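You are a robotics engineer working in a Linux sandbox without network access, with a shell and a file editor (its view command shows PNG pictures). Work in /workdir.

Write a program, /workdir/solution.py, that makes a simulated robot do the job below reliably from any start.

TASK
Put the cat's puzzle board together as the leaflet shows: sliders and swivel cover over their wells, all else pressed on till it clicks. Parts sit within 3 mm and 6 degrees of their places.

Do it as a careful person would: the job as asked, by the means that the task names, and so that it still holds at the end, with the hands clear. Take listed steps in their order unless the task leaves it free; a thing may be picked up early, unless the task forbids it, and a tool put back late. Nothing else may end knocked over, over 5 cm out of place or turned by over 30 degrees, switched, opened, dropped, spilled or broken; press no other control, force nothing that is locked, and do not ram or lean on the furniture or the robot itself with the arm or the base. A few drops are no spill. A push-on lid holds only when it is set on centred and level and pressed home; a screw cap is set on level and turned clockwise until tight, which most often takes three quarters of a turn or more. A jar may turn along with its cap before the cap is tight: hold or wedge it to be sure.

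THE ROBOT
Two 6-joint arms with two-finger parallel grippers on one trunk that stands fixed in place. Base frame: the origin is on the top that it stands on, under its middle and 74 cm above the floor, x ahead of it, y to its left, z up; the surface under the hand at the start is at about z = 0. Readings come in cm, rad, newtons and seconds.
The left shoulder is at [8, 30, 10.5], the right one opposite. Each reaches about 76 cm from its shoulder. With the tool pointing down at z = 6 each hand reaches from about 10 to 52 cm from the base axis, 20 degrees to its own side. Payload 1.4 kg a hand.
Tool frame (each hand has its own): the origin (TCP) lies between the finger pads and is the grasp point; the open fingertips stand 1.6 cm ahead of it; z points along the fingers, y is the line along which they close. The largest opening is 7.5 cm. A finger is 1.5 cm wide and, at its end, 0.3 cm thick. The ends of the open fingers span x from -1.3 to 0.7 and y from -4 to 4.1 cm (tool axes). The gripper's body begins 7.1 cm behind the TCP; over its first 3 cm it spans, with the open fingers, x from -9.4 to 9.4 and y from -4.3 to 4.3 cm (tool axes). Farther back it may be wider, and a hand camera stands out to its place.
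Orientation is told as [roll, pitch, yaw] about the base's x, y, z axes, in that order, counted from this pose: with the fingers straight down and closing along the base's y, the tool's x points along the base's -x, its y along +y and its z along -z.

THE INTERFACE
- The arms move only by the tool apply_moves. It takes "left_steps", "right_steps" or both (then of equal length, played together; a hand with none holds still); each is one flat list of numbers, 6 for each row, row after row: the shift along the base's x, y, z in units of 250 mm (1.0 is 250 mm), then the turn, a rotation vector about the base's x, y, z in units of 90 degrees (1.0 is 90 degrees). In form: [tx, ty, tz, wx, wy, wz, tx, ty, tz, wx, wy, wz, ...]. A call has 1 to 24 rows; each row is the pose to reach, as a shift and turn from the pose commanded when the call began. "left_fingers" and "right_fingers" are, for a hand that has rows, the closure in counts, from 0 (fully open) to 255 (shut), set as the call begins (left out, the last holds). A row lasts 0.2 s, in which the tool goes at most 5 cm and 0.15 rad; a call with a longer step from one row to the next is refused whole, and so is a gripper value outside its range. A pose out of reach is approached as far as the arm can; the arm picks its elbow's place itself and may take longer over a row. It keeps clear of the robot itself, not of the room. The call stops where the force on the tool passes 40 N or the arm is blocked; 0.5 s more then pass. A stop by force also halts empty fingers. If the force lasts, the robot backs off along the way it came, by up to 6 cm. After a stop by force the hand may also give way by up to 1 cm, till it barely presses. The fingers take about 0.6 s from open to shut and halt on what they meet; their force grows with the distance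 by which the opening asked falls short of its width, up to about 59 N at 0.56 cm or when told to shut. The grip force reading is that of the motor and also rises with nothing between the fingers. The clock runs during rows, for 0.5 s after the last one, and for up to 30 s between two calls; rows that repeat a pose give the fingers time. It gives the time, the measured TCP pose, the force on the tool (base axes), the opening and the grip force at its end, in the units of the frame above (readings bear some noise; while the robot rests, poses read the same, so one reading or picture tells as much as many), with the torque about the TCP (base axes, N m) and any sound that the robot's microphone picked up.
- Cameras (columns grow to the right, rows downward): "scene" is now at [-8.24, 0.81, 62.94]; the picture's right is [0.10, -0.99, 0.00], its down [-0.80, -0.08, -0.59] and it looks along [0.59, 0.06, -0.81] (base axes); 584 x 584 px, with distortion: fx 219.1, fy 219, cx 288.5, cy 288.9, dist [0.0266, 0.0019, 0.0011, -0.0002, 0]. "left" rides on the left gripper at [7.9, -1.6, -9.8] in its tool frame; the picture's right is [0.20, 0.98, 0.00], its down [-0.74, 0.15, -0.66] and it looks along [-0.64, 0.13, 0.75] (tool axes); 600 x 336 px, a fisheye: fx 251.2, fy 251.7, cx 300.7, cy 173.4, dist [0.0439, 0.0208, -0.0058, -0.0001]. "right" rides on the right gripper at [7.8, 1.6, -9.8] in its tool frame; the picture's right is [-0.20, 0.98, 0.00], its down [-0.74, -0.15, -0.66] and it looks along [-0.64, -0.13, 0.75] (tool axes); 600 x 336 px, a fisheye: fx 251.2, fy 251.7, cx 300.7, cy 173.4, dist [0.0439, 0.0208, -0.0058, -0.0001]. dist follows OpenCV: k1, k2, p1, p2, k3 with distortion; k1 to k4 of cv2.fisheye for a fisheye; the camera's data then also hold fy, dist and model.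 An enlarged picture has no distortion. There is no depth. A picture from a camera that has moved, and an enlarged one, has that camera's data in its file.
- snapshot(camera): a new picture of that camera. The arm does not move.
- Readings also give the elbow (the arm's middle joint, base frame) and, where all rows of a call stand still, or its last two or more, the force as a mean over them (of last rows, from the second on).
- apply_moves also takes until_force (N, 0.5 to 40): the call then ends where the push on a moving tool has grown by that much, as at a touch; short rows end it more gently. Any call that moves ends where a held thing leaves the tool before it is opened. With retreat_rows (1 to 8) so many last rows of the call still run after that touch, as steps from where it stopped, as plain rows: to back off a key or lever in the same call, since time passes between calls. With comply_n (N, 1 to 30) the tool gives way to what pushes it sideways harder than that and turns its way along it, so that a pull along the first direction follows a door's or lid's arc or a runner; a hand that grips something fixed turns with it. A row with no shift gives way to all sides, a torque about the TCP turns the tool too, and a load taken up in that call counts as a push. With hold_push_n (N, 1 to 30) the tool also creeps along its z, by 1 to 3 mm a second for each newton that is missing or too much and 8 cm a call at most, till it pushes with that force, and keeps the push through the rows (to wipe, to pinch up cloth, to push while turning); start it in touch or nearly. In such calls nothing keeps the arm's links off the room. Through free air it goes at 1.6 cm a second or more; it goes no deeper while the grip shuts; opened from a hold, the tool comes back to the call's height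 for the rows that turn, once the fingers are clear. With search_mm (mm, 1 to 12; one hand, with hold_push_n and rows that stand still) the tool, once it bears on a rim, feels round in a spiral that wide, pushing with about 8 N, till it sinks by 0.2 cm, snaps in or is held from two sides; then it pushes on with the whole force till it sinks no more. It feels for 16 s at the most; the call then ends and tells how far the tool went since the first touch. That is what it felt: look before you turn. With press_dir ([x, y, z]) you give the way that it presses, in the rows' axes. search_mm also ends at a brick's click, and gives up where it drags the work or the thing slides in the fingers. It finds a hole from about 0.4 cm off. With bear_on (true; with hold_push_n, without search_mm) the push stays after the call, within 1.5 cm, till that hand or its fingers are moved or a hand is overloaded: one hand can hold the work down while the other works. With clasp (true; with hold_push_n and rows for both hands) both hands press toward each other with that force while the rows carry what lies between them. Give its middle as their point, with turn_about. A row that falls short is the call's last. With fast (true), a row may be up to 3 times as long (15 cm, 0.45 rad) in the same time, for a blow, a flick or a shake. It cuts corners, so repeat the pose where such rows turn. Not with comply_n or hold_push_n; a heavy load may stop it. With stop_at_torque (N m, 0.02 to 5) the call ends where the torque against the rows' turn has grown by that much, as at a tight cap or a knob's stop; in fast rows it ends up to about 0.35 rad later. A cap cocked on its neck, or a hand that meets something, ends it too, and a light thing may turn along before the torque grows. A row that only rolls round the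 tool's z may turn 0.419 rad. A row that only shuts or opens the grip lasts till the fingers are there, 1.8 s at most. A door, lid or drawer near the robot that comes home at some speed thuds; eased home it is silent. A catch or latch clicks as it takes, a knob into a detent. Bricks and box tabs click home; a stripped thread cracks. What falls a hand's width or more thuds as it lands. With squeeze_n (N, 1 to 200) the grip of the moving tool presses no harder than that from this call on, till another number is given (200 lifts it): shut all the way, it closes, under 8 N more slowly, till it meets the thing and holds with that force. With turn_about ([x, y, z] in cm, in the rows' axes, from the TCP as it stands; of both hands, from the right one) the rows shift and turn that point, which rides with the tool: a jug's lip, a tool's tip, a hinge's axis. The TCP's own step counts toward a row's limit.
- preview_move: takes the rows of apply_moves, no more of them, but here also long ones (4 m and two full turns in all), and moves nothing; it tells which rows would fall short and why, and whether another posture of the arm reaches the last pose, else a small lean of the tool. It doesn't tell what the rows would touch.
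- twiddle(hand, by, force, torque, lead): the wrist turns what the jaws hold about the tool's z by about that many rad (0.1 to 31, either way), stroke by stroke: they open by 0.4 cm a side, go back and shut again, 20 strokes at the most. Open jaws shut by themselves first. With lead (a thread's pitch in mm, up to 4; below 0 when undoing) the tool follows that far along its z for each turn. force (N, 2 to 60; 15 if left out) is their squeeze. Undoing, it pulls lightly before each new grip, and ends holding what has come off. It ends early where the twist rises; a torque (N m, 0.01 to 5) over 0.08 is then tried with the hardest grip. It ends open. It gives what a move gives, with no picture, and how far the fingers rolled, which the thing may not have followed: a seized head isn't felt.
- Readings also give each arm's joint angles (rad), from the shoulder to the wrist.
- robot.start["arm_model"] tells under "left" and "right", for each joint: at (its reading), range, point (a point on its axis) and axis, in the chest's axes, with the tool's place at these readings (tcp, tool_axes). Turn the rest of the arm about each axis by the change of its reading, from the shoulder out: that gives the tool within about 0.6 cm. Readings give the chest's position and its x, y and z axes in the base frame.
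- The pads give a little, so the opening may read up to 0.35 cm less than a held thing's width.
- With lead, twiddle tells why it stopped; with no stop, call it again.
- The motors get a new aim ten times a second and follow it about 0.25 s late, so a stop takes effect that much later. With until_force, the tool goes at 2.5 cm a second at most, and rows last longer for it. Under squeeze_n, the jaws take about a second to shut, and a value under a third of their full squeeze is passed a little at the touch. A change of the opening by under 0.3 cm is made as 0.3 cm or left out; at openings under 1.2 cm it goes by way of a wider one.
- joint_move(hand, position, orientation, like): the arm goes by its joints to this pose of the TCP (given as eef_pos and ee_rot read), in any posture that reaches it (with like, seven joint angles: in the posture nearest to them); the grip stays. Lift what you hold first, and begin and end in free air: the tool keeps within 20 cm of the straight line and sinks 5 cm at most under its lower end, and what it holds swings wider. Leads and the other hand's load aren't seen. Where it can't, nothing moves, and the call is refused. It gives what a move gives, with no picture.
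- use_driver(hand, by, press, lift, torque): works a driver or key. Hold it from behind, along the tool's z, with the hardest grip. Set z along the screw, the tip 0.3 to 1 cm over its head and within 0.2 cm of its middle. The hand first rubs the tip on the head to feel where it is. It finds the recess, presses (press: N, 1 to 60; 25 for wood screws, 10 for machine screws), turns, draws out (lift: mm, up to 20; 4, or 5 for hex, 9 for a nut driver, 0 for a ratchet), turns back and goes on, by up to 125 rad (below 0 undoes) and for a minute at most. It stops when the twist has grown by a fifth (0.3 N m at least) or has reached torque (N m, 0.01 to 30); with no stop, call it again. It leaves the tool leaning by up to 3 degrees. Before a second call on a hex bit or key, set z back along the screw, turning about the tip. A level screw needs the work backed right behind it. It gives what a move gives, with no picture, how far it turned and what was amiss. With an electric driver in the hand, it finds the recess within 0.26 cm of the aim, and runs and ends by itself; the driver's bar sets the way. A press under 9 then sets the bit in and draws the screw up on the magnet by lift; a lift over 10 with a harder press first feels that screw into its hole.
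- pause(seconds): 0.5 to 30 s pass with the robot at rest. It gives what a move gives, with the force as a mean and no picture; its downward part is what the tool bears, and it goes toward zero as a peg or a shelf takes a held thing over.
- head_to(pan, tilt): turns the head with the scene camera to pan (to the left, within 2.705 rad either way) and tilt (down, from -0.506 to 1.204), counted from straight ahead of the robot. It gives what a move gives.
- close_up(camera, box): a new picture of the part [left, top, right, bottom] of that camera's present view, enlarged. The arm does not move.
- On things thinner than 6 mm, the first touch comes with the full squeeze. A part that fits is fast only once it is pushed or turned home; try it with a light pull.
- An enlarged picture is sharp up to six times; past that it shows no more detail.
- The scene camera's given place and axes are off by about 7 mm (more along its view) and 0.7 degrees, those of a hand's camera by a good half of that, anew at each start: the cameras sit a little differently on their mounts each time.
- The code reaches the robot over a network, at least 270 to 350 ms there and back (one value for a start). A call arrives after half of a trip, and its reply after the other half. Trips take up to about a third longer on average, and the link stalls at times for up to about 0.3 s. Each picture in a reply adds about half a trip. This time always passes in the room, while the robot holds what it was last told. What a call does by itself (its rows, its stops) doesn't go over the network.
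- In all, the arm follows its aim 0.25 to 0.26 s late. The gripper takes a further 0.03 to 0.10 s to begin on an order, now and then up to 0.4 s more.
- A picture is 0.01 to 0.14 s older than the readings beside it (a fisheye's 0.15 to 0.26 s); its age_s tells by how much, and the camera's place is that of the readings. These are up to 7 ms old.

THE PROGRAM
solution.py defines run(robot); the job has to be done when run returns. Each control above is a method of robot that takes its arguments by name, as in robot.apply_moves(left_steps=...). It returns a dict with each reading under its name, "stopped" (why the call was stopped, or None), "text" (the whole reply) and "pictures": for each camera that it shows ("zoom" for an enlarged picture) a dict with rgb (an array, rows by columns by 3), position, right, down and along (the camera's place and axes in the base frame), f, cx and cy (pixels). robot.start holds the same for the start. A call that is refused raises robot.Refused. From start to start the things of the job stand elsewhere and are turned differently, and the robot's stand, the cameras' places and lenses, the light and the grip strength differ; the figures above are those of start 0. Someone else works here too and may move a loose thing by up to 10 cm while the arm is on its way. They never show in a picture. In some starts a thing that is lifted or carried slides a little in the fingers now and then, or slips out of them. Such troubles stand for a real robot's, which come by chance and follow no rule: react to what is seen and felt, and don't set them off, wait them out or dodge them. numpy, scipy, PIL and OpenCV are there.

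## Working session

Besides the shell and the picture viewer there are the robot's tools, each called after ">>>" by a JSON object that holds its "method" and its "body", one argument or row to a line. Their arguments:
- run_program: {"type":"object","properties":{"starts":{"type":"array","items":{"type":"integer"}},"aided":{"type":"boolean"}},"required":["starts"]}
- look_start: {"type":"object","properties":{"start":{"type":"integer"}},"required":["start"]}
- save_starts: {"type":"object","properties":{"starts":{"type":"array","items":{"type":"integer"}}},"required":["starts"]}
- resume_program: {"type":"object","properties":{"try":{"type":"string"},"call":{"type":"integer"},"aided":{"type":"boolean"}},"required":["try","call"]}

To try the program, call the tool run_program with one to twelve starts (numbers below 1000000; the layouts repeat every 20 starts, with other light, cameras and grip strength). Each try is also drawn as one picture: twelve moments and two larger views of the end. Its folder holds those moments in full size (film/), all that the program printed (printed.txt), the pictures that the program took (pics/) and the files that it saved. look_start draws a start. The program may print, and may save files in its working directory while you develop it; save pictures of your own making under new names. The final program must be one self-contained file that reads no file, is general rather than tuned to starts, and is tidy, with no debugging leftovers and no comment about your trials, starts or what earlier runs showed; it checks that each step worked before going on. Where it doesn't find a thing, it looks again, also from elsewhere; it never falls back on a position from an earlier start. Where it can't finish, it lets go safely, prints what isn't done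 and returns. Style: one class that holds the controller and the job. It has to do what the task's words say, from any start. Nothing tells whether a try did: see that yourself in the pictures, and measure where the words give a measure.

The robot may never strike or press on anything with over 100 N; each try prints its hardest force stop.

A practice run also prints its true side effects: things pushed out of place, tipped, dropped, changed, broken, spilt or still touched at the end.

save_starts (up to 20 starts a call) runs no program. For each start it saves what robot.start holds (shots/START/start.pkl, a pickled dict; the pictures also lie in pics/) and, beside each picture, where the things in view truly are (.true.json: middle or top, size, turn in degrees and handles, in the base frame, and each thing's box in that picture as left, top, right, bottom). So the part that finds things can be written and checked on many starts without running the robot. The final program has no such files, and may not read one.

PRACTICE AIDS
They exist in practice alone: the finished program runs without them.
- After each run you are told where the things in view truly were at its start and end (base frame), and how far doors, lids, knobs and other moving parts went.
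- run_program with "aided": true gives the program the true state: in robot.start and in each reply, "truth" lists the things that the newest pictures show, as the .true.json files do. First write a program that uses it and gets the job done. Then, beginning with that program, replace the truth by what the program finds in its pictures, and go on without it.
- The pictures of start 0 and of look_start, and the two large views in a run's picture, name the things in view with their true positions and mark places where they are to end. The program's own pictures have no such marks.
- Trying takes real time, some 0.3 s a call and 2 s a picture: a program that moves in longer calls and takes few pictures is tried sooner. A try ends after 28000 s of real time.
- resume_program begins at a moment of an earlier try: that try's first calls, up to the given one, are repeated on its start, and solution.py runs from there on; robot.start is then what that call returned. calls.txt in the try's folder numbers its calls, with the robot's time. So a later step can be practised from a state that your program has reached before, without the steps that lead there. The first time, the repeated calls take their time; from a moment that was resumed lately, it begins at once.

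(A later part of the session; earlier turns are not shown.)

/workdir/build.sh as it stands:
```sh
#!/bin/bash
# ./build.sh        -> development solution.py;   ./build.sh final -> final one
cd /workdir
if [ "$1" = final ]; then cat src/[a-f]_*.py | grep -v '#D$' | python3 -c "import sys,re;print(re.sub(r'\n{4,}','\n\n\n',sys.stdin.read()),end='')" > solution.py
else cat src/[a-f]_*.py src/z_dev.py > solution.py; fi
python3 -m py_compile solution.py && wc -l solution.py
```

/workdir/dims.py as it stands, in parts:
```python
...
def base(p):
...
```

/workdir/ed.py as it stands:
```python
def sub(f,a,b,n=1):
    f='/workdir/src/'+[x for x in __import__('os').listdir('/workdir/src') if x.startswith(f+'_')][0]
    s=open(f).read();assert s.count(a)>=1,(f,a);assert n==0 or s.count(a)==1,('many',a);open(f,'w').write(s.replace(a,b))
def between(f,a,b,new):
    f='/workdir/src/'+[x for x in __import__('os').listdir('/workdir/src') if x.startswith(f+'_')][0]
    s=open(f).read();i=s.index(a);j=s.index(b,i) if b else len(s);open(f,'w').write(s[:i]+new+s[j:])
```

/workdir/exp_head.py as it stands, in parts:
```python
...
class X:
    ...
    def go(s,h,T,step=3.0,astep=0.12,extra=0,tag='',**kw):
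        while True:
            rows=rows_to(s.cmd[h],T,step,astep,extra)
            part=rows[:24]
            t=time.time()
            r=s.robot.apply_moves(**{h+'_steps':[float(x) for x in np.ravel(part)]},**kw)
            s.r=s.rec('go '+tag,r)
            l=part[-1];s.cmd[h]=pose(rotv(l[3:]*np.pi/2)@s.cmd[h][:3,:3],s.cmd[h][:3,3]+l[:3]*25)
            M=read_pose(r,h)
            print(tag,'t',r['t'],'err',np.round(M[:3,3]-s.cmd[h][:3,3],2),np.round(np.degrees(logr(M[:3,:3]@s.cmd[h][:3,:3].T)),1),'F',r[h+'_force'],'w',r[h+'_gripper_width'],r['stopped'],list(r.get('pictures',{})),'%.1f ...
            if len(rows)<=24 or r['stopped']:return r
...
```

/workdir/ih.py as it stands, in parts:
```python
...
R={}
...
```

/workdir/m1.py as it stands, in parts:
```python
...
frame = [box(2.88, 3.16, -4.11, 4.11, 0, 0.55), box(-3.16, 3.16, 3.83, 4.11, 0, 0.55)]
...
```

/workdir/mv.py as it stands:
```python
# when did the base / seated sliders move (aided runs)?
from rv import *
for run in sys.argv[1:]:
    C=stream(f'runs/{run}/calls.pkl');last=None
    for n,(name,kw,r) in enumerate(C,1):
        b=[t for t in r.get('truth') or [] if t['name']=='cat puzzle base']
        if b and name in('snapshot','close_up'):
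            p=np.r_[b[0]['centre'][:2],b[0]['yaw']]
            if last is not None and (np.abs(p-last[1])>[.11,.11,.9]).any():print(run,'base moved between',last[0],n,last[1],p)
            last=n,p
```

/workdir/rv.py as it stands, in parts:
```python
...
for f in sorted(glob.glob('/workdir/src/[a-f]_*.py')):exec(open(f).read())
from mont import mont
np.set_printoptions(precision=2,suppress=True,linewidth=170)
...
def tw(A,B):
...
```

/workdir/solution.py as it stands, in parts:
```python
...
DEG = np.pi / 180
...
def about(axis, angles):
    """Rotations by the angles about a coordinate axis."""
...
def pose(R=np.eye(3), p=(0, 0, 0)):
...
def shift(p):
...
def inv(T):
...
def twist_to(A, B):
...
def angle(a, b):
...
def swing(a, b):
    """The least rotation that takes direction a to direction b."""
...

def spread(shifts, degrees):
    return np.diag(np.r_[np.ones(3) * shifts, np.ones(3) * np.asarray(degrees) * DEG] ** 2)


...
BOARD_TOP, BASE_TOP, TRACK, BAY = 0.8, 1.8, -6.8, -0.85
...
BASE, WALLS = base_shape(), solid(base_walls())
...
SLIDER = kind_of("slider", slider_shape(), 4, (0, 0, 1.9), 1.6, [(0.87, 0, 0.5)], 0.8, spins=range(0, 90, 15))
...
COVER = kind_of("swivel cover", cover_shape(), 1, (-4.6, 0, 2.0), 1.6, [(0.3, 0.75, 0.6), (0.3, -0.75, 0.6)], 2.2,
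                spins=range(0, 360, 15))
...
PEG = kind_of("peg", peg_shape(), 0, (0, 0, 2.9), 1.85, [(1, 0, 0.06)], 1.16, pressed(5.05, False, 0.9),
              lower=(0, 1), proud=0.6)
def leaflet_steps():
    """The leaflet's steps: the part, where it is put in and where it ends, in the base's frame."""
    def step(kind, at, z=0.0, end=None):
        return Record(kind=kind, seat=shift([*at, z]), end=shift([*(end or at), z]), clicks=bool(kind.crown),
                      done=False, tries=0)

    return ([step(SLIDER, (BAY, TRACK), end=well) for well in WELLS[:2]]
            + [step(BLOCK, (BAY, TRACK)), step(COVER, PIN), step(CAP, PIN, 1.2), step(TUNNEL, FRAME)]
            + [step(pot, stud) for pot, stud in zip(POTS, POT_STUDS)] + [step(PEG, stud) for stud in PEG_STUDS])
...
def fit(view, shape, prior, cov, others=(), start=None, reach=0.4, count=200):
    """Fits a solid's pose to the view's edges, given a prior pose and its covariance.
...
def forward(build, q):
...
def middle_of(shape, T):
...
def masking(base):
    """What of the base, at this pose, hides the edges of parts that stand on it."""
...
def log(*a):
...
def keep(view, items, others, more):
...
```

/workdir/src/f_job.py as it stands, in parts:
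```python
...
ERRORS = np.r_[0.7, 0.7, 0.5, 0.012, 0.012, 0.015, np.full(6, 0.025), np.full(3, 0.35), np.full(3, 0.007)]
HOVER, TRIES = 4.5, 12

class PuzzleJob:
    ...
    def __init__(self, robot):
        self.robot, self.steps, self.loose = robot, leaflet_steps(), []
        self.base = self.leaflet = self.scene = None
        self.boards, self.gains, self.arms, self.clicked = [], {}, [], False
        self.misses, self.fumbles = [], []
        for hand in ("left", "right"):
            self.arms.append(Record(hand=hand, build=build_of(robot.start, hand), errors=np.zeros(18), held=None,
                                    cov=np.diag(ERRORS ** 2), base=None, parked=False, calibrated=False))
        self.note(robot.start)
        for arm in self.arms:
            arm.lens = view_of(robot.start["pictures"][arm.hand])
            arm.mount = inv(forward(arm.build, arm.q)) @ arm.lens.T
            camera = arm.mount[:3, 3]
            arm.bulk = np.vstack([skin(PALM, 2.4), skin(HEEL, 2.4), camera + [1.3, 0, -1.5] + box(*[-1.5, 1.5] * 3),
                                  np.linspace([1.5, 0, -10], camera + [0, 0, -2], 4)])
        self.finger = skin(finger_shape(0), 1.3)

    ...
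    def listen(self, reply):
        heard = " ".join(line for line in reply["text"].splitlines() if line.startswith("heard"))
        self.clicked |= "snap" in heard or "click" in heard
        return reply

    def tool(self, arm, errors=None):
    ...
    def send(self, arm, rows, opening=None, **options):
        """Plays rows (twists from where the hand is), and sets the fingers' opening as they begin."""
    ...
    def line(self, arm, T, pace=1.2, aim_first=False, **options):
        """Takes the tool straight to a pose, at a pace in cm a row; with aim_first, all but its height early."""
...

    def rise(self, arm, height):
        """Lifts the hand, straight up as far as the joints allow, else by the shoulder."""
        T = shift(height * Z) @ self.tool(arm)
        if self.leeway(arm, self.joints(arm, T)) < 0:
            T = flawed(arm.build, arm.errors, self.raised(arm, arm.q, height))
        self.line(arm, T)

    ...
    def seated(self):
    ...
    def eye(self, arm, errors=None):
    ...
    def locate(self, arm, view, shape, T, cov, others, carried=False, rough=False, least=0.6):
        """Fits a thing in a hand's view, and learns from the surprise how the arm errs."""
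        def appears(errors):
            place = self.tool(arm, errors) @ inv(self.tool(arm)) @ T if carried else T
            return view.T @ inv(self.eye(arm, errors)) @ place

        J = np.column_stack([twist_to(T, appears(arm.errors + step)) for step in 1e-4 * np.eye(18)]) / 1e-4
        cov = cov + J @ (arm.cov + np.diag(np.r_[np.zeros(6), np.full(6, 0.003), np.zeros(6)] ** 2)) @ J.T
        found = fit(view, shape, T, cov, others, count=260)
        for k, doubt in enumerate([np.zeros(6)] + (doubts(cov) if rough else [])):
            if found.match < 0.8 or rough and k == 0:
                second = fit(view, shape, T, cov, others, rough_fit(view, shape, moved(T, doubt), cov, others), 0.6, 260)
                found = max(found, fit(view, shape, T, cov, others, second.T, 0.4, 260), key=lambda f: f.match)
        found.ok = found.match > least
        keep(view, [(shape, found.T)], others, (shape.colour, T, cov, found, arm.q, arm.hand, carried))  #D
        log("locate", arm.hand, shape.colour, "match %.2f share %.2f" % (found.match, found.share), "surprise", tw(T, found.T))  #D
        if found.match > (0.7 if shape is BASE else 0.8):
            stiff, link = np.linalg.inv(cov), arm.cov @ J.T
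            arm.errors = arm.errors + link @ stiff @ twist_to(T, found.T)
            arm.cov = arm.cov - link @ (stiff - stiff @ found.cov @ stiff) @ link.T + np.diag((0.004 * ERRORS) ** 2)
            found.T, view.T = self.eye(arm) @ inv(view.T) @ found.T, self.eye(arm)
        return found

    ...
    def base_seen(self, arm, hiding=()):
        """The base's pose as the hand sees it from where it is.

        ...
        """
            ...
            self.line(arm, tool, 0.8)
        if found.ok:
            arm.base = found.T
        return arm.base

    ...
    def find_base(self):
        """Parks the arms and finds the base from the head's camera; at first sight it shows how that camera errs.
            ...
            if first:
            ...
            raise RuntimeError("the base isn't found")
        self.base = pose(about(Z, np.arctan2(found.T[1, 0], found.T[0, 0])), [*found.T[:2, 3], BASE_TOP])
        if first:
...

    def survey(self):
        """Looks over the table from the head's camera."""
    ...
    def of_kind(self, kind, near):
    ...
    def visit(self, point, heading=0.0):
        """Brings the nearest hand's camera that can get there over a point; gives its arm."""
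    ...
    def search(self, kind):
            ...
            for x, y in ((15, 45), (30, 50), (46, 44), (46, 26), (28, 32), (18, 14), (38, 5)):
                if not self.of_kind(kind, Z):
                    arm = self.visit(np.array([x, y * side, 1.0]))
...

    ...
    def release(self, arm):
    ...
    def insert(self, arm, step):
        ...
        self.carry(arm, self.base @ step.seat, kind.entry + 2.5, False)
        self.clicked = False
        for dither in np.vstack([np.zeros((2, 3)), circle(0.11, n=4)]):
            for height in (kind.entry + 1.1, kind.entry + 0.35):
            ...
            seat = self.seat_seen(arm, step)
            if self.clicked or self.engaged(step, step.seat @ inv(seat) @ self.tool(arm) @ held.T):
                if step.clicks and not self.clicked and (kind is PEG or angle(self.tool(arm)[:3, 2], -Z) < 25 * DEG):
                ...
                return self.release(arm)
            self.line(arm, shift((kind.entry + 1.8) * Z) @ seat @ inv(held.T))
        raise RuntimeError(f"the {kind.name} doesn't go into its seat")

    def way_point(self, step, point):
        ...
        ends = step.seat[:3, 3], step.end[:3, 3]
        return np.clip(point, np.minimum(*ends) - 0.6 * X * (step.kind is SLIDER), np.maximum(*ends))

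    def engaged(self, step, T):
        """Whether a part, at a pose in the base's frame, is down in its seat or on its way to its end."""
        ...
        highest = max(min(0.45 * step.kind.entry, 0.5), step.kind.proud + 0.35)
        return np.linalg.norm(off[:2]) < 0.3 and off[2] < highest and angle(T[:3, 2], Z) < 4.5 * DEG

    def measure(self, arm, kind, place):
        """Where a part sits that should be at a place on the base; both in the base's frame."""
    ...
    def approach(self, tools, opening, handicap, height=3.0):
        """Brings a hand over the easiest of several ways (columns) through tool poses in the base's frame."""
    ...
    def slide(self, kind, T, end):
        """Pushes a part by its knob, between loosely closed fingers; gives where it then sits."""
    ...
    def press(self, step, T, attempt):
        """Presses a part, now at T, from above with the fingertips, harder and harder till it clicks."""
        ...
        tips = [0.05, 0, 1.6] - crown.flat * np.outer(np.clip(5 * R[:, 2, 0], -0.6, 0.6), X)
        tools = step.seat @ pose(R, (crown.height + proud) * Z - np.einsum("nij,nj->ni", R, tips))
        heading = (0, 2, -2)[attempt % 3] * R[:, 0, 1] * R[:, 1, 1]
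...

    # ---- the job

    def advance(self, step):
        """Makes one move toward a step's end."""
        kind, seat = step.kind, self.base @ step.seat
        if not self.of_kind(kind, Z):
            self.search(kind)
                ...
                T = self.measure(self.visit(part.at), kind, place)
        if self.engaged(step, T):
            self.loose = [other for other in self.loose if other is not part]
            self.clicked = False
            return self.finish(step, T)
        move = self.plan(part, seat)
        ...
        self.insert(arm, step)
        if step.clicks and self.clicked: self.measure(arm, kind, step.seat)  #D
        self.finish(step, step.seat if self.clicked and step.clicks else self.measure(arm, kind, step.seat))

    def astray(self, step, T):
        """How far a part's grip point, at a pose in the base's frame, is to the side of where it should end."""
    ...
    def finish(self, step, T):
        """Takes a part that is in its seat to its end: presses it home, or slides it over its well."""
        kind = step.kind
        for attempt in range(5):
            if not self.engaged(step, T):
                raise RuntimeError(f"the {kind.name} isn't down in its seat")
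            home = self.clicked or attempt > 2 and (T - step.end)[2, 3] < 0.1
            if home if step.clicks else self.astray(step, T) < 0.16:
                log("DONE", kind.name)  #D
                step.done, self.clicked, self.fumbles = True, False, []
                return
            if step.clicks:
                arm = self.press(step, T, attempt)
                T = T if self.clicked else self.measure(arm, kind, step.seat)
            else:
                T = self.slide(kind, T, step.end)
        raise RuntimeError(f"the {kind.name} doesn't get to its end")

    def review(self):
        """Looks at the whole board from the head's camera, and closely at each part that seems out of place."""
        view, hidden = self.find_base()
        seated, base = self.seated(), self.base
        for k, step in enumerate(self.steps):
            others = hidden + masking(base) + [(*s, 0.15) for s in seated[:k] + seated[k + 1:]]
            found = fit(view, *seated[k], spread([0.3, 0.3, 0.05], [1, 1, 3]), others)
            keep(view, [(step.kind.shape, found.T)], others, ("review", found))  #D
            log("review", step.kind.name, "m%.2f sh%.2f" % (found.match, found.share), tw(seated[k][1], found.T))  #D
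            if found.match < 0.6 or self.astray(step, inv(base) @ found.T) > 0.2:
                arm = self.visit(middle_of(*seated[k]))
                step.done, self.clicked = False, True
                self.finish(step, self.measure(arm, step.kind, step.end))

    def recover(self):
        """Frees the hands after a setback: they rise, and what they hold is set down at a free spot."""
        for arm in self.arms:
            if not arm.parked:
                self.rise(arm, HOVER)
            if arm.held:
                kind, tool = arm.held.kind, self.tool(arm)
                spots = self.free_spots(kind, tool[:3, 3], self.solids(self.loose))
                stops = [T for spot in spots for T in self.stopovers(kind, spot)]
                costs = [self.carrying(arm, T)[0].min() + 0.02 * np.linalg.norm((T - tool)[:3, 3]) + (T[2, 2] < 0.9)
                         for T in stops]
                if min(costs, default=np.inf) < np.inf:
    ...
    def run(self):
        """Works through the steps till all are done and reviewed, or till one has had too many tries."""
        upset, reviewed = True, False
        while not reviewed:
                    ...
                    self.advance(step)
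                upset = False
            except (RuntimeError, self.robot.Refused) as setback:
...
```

View /workdir/v/a.png

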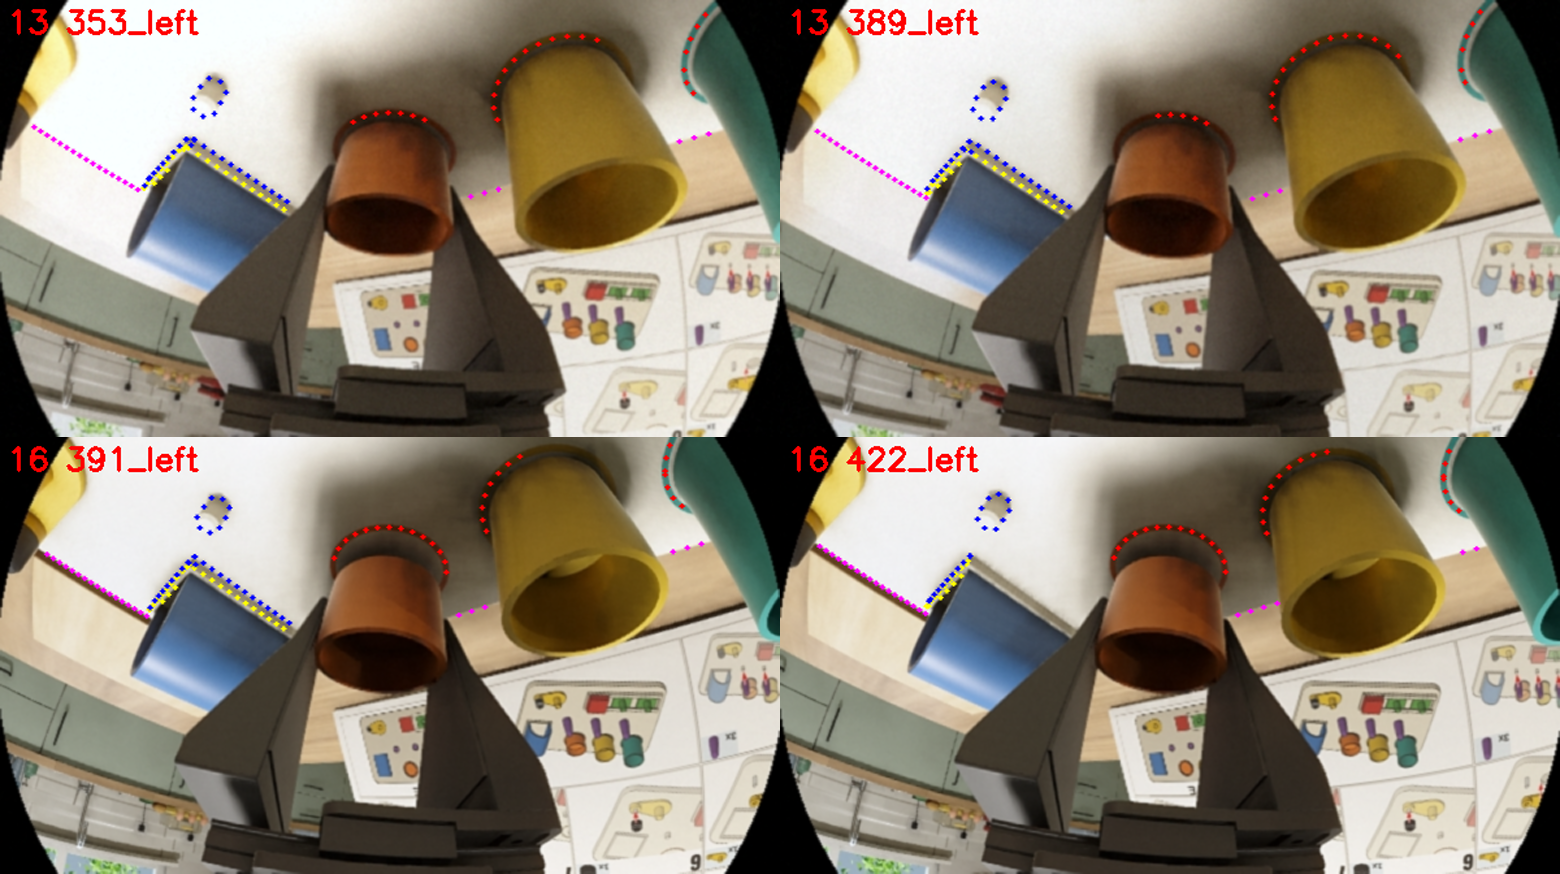

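```bash
cd /workdir && rm -f v/a.png && sed -i "s|^from mont import mont|from mont import mont\nimport os\nif sys.argv[0].endswith('rv.py') and os.path.exists('v/a.png'):os.remove('v/a.png')|" rv.py && cat > e.py <<'EOF'
from ed import *
sub('f','''HOVER, TRIES = 4.5, 12''','''STIFFNESS = np.array([4e4, 4e4, 4e4, 4e3, 4e3, 4e3])  # The joints', in N cm a radian.
HOVER, TRIES = 4.5, 14''')
sub('f','''        self.boards, self.gains, self.arms, self.clicked = [], {}, [], False
        self.misses, self.fumbles = [], []
''','''        self.step, self.gains = self.steps[0], {}
        self.arms, self.boards, self.misses, self.fumbles = [], [], [], []
''')
sub('f','self.clicked |= "snap"','self.step.clicked |= "snap"')
sub('f','''    def rise(self, arm, height):''','''    def push(self, arm, forces, most, lead=np.zeros(3)):
        """Goes by a lead, bears straight down with growing forces till a click or a depth, and eases off again.

        The aim is set off by as much as the joints give under the load; else the tool would drift sideways.
        """
        J = twist_to(forward(arm.build, arm.q), forward(arm.build, arm.q + 1e-4 * np.eye(6))).T / 1e-4
        give, touch, aim, sunk = J @ (J[2] / STIFFNESS), self.tool(arm)[2, 3] + lead[2], np.zeros(6), 0.0
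        start = self.tool(arm)  #D
        for force in forces:
            way = np.r_[lead - sunk * Z, 0, 0, 0] - aim
            load = np.outer([0, 0.33, 0.67, 1, 1], way - force * give) + np.outer([1, 0.67, 0.33, 0, 0], way * (not aim.any()))
            reply = self.send(arm, load)
            log("push", force, tw(start, self.tool(arm)), reply[arm.hand + "_force"], arm.opening)  #D
            if reply["stopped"]:
                return
            aim, sunk = aim + load[-1], max(touch - self.tool(arm)[2, 3], 0)
            if self.step.clicked or sunk > most:
                break
        self.send(arm, np.outer([0.5, 1], -aim))

    def rise(self, arm, height):''')
sub('f','''        if found.match > (0.7 if shape is BASE else 0.8):
            stiff''','''        found.moved = arm.calibrated and np.linalg.norm((found.T - T)[:2, 3]) > 0.55
        if found.match > (0.7 if shape is BASE else 0.8) and not found.moved:
            stiff''')
sub('f','''        if found.ok:
            arm.base = found.T
        return arm.base''','''        if found.ok:
            arm.base, self.base = found.T, levelled(found.T, BASE_TOP) if found.moved else self.base
        return arm.base''')
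sub('f','pose(about(Z, np.arctan2(found.T[1, 0], found.T[0, 0])), [*found.T[:2, 3], BASE_TOP])','levelled(found.T, BASE_TOP)')
sub('a','''def spread(shifts''','''def levelled(T, height):
    return pose(swing(T[:3, 2], Z) @ T[:3, :3], [*T[:2, 3], height])


def spread(shifts''')
between('f','''        self.clicked = False
        for dither''','''        for dither in''','''        step.clicked = step.stuck = False
''')
between('f','''            if self.clicked or self.engaged(step, step.seat''','''            self.line(arm, shift((kind.entry + 1.8)''','''            if step.clicked or self.engaged(step, step.seat @ inv(seat) @ self.tool(arm) @ held.T):
                step.leads = 2
                if step.clicks and not step.clicked and (kind is PEG or angle(self.tool(arm)[:3, 2], -Z) < 25 * DEG):
                    self.push(arm, (13, 19, 24) if kind is PEG else (18,), kind.proud + 0.5)
                return self.release(arm)
''')
sub('f','- 0.6 * X * (step.kind is SLIDER)','- 2.2 * X * (step.kind is SLIDER)')
sub('f','''        return np.linalg.norm(off[:2]) < 0.3 and off[2] < highest and angle(T[:3, 2], Z) < 4.5 * DEG''','''        steepest = (8 if step.kind is PEG else 4.5) * DEG
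        return np.linalg.norm(off[:2]) < 0.3 and off[2] < highest and angle(T[:3, 2], Z) < steepest''')
between('f','''        tools = step.seat @ pose(R, (crown.height + proud)''','''    # ---- the job''','''        lean = crown.height * T[:3, 2] * [1, 1, 0] * (kind is PEG)
        tools = step.seat @ pose(R, lean + (crown.height + proud) * Z - np.einsum("nij,nj->ni", R, tips))
        heading = (0, 2, -2)[attempt % 3] * R[:, 0, 1] * R[:, 1, 1]
        arm, k = self.approach(tools[None], crown.opening, 3 * R[:, 2, 0] ** 2 + heading, 2.5 + crown.sunk)
        for above in (1.2, 0.3):
            goal = self.base_seen(arm, [(kind.shape, self.base @ step.seat)]) @ tools[k]
            self.line(arm, shift(above * Z) @ goal, 0.5, True)
        lead = twist_to(self.tool(arm), goal)[:3] - self.base[:3, :3] @ lean
        self.push(arm, (25, 55) if attempt else (20, 27, 33, 38, 46), 0.9 + proud + crown.sunk / 2, lead)
        self.send(arm, np.outer(np.linspace(0.1, 1, 10), [0, 0, 3 + crown.sunk, 0, 0, 0]), 0 if crown.sunk else None)
        return arm

''')
between('f','''        kind, seat = step.kind, self.base @ step.seat
        if not self.of_kind''','''        if not self.of_kind(kind, Z):''','''        if step.leads:
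            step.leads -= 1
            return self.finish(step, self.examine(step, *self.find_base()))
        kind, seat = step.kind, self.base @ step.seat
''')
sub('f','''        if self.engaged(step, T):
            self.loose = [other for other in self.loose if other is not part]
            self.clicked = False
            return''','''        if self.engaged(step, T) and not step.stuck:
            return''')
sub('f','if step.clicks and self.clicked: self.measure','if step.clicks and step.clicked: self.measure')
sub('f','step.seat if self.clicked and step.clicks','step.seat if step.clicked and step.clicks')
between('f','''        for attempt in range(5):
            if not self.engaged''','''    def recover(self)''','''        for attempt in range(5):
            step.leads = 2 * self.engaged(step, T)
            if not step.leads:
                raise RuntimeError(f"the {kind.name} isn't down in its seat")
            at = middle_of(kind.shape, self.base @ T)
            self.loose = [part for part in self.loose if np.linalg.norm(part.at - at) > 1.5]
            home = step.clicked or attempt > 2 and (T - step.end)[2, 3] < 0.1
            if home if step.clicks else self.astray(step, T) < 0.16:
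                log("DONE", kind.name)  #D
                step.done, self.fumbles = True, []
                return
            if step.clicks:
                arm = self.press(step, T, attempt)
                T = step.seat if step.clicked else self.measure(arm, kind, step.seat)
            else:
                T = self.slide(kind, T, step.end)
        if step.clicks and not step.clicked:
            step.leads, step.stuck = 0, True
        raise RuntimeError(f"the {kind.name} doesn't get to its end")

    def examine(self, step, view, hidden):
        """Where a part sits that was put in its seat: by the head's view if that shows it home, else from close by."""
        kind, place = step.kind, step.end
        others = hidden + masking(self.base) + [(*s, 0.15) for s in self.seated()]
        for guess in step.trail:
            found = fit(view, kind.shape, self.base @ guess, spread([0.3, 0.3, 0.05], [1, 1, 3]), others)
            log("examine", kind.name, "m%.2f sh%.2f" % (found.match, found.share), tw(self.base @ step.end, found.T))  #D
            if found.match > 0.7 and found.share > 0.25:
                place = levelled(inv(self.base) @ found.T, step.end[2, 3])
                keep(view, [(kind.shape, found.T)], others, ("review", found))  #D
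                if self.astray(step, place) < 0.16 and (step.clicked or not step.clicks):
                    return place
                break
        return self.measure(self.visit(middle_of(kind.shape, self.base @ place), step.tries % 3 - 1), kind, place)

    def review(self):
        """Looks over the whole board, and takes up again the steps whose parts have got out of place."""
        view, hidden = self.find_base()
        for step in self.steps:
            step.done = False
            T = self.examine(step, view, hidden)
            step.done = self.engaged(step, T) and (step.clicks or self.astray(step, T) < 0.2)

''')
between('f','''        upset, reviewed = True, False''','''                upset = False''','''        upset, reviews = True, 0
        while self.step.tries < TRIES and reviews < 5:
            self.step = next((step for step in self.steps if not step.done), self.step)
            try:
                if upset:
                    self.recover()
                    self.survey()
                if not self.step.done:
                    self.advance(self.step)
                else:
                    reviews += 1
                    self.review()
                    if all(step.done for step in self.steps):
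                        break
''')
sub('f','''        while self.step.tries < TRIES and reviews < 5:
            self.step = next((step for step in self.steps if not step.done), self.step)
''','''        while True:
            self.step = next((step for step in self.steps if not step.done), self.step)
            self.step.tries, reviews = self.step.tries + (not self.step.done), reviews + self.step.done
            if self.step.tries > TRIES or reviews > 4:
                break
''')
sub('f','''                    reviews += 1
''','')
between('b','''    """The leaflet's steps:''','''    return ([step(SLIDER''','''    """The leaflet's steps, with poses in the base's frame.

    seat, end: where the part is put in, and where it ends. trail: where it may be when in, nearest its end first.
    leads: how many more times it is looked for there. stuck: whether it has to come out again.
    """
    def step(kind, at, z=0.0, end=None):
        end, ways = shift([*(end or at), z]), np.array(sorted(range(-36, 37), key=abs))
        trail = [end]
        if kind is SLIDER:
            trail = [shift(way * X) @ end for way in 0.4 * ways if -2.3 < way < BAY - end[0, 3] + 0.2]
        if kind is COVER:
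            trail = end @ pose(about(Z, 5 * DEG * ways))
        return Record(kind=kind, seat=shift([*at, z]), end=end, trail=trail, clicks=bool(kind.crown),
                      tries=0, leads=0, clicked=False, stuck=False, done=False)

''')
EOF
python3 e.py && ./build.sh && grep -n "self.clicked" solution.py; sed -n '/    def run(self)/,/self.withdraw()/p' src/f_job.py; grep -n "def masking" -A6 solution.py
```

```text
1942 solution.py
    def run(self):
        """Works through the steps till all are done and reviewed, or till one has had too many tries."""
        upset, reviews = True, 0
        while True:
            self.step = next((step for step in self.steps if not step.done), self.step)
            self.step.tries, reviews = self.step.tries + (not self.step.done), reviews + self.step.done
            if self.step.tries > TRIES or reviews > 4:
                break
            try:
                if upset:
                    self.recover()
                    self.survey()
                if not self.step.done:
                    self.advance(self.step)
                else:
                    self.review()
                    if all(step.done for step in self.steps):
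                        break
                upset = False
            except (RuntimeError, self.robot.Refused) as setback:
                log("SETBACK", setback); print("setback", setback)  #D
                self.fumbles += [self.tool(arm) for arm in self.arms if not arm.parked]
                upset = True
                DEV.setbacks += 1  #D
                if DEV.setbacks > DEV.most: break  #D
        self.withdraw()
974:def masking(base):
975-    """What of the base, at this pose, hides the edges of parts that stand on it."""
976-    return [(BASE, shift(-0.1 * Z) @ base, 0), (WALLS, shift(0.03 * Z) @ base, 0)]
977-
978-
979-def find_parts(view, kinds, others, ground, known):
980-    """The parts of these kinds that the view shows, each as a fit with its kind and a score."""
```

```bash
cd /workdir && cat > e.py <<'EOF'
from ed import *
between('f','''    def push(self''','''    def rise(self''','''    def push(self, arm, forces, deepest):
        """Bears straight down with growing forces, till a click or a depth, and eases off again.

        The aim is set off by as much as the joints give under the load; else the tool would drift sideways.
        """
        J = twist_to(forward(arm.build, arm.q), forward(arm.build, arm.q + 1e-4 * np.eye(6))).T / 1e-4
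        give, start, aim, sunk = J @ (J[2] / STIFFNESS), self.tool(arm), np.zeros(6), 0.0
        for force in forces:
            before, aim = aim, -force * give - [0, 0, sunk, 0, 0, 0]
            reply = self.send(arm, np.outer([0.25, 0.5, 0.75, 1, 1], aim - before))
            log("push", force, tw(start, self.tool(arm)), reply[arm.hand + "_force"], arm.opening)  #D
            if reply["stopped"]:
                return
            sunk = max((start - self.tool(arm))[2, 3], 0)
            if self.step.clicked or sunk > deepest:
                break
        self.send(arm, np.outer([0.5, 1], -aim))

''')
between('f','''        lead = twist_to(self.tool''','''        self.send(arm, np.outer(np.linspace(0.1''','''        self.line(arm, goal, 0.3)
        self.push(arm, (25, 55) if attempt else (20, 27, 33, 38, 46), 0.9 + proud + crown.sunk / 2)
''')
sub('f','[0, 0, 3 + crown.sunk, 0, 0, 0]','[0, 0, 3.5 + crown.sunk, 0, 0, 0]')
sub('f','''        lean = crown.height * T[:3, 2] * [1, 1, 0] * (kind is PEG)
        tools = step.seat @ pose(R, lean + (crown.height + proud) * Z - np.einsum("nij,nj->ni", R, tips))''','''        top = crown.height * (T[:3, 2] if kind is PEG else Z) + proud * Z
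        tools = step.seat @ pose(R, top - np.einsum("nij,nj->ni", R, tips))''')
EOF
python3 e.py && ./build.sh && cat > pp <<'EOF'
#!/bin/bash
# ./pp RUN... -> L lowered, digits push stages, * snap, ! force stop, X setback
for r in "$@"; do echo -n "$r: "; awk '/gripped/{k=substr($3,1,2)} /lowered/{if(k!=o||d)printf " %s:",k;o=k;d=0;printf "L"} /DONE/{d=1} /\] approach/{printf "/"} /\] push /{printf "p"} /heard: snap/{printf "*"} /passed its limit/{printf "!"} /SETBACK/{printf "X"}' runs/$r/log.txt; echo; done
EOF
chmod +x pp; OMP_NUM_THREADS=1 python3 off.py 0 | grep -c plan
```

```text
1940 solution.py
12
```

```bash
cd /workdir && ls && wc -l src/* solution.py && cat src/z_dev.py
```

```text
PB.pkl
PF.pkl
SH.pkl
__pycache__
ba0.py
ba1.pkl
ba1.py
ba2.py
ba3.py
ba4.py
build.sh
cal0.py
cap1.py
cap2.py
cap3.py
cap4.py
cap5.py
cap6.py
cap7.py
dims.py
e.py
e1.py
e2.py
e3.py
e4.py
e5.py
ed.py
exp_head.py
fin.py
ih.py
kf.pkl
kf.py
kf2.py
kin.py
lab.py
lg
lk.py
m1.py
m2.py
m3.py
mont.py
mv.py
o2.py
o3.py
o4.py
o5.py
o6.py
o7.py
off.py
offall.sh
p1.py
p2.py
p3.py
pg1.py
pg2.py
pg3.py
pics
pp
q.py
q2.py
runs
rv.py
sb
selfc.pkl
shots
sk.py
solution.py
src
start0
survey.py
sv.py
sv2.py
t1.py
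t2.py
t3.py
t4.py
t5.py
t6.py
t7.py
t8.py
tr.py
train.py
v
vis0.py
x1.py
x2.py
   222 src/a_geom.py
   172 src/b_shapes.py
   252 src/c_vis.py
    78 src/d_arm.py
   278 src/e_find.py
   896 src/f_job.py
    42 src/z_dev.py
  1940 solution.py
  3880 total


import pickle, time, os
np.set_printoptions(precision=2, suppress=True, linewidth=170)
DEV = Record(t=0, n=0, truth={}, pic=None, k=0, last=None, setbacks=0, most=9, steps=range(12))
def log(*a):
    with open("log.txt", "a") as f: print("[%d|%.0f]" % (DEV.n, DEV.t), *a, file=f)
def tw(A, B):
    t = twist_to(A, B); return "%s mm %s deg" % ((t[:3] * 10).round(1), (t[3:] / DEG).round(1))
def said(r):
    return " | ".join(l for l in r["text"].split("\n") if not l.startswith(("left", "right", "chest", "head", "t:", "stops so far")))[:400]
NAMES = {'slider': 'green slider', 'stop block': 'red stop block', 'swivel cover': 'yellow swivel cover', 'pin cap': 'black pin cap', 'tunnel': 'blue tunnel', 'peg': 'purple peg', **{c + ' pot': c + ' treat pot' for c in ('teal', 'yellow', 'orange')}}
def versus(job, p):
    T = [t for t in DEV.last or [] if t["name"] == NAMES[p.kind.name]]
    if not T or "cat puzzle base" not in DEV.truth: return ""
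    m = middle_of(p.kind.shape, p.T); m[:2] += np.array(DEV.truth["cat puzzle base"]["centre"][:2]) - job.base[:2, 3]
    t = min(T, key=lambda t: np.linalg.norm(m - t["centre"]))
    return "err %s true tilt %d" % ((m - t["centre"]).round(1), t["tilt"])
KNOWN = {id(s): n for n, s in [("BASE", BASE), ("WALLS", WALLS), ("PALM", PALM), ("LEAFLET", LEAFLET)] + [(k.name, k.shape) for k in [SLIDER, BLOCK, COVER, CAP, TUNNEL, PEG] + POTS]}
def slim(o):
    return [(KNOWN.get(id(s)) or [s.points[p] for p in s.pieces], T, m) for s, T, m in o]
def keep(view, items, others, more):
    DEV.k += 1
    meta = {k: v for k, v in vars(view).items() if k not in ("image", "grain")}
    if more[0] == "scan": more = (*more[:2], [T for _, T in more[2]])
    with open("views.pkl", "ab") as f:
        pickle.dump(dict(n=DEV.n, pic=view.pic, view=meta, mean=view.image.mean((0, 1)), items=[(s.colour, s.radius, T) for s, T in items], others=slim(others), more=more), f)
def dev(robot):
    class W:
        start = robot.start; Refused = robot.Refused
        def __getattr__(self, name):
            def call(**kw):
                r = getattr(robot, name)(**kw); DEV.n += 1; DEV.t = r.get("t", DEV.t)
                for cam in r.get("pictures") or {}: DEV.pic = "%03d_%s" % (DEV.n, cam)
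                if r.get("truth"):
                    DEV.last = r["truth"]; DEV.truth.update({t["name"]: t for t in r["truth"]})
                if name != "close_up" and name != "snapshot" and said(r).strip(): log("   said:", said(r))
                with open("calls.pkl", "ab") as f:
                    pickle.dump((name, kw, {k: v for k, v in r.items() if k != "pictures"}), f)
                return r
            return call
    return W()
```

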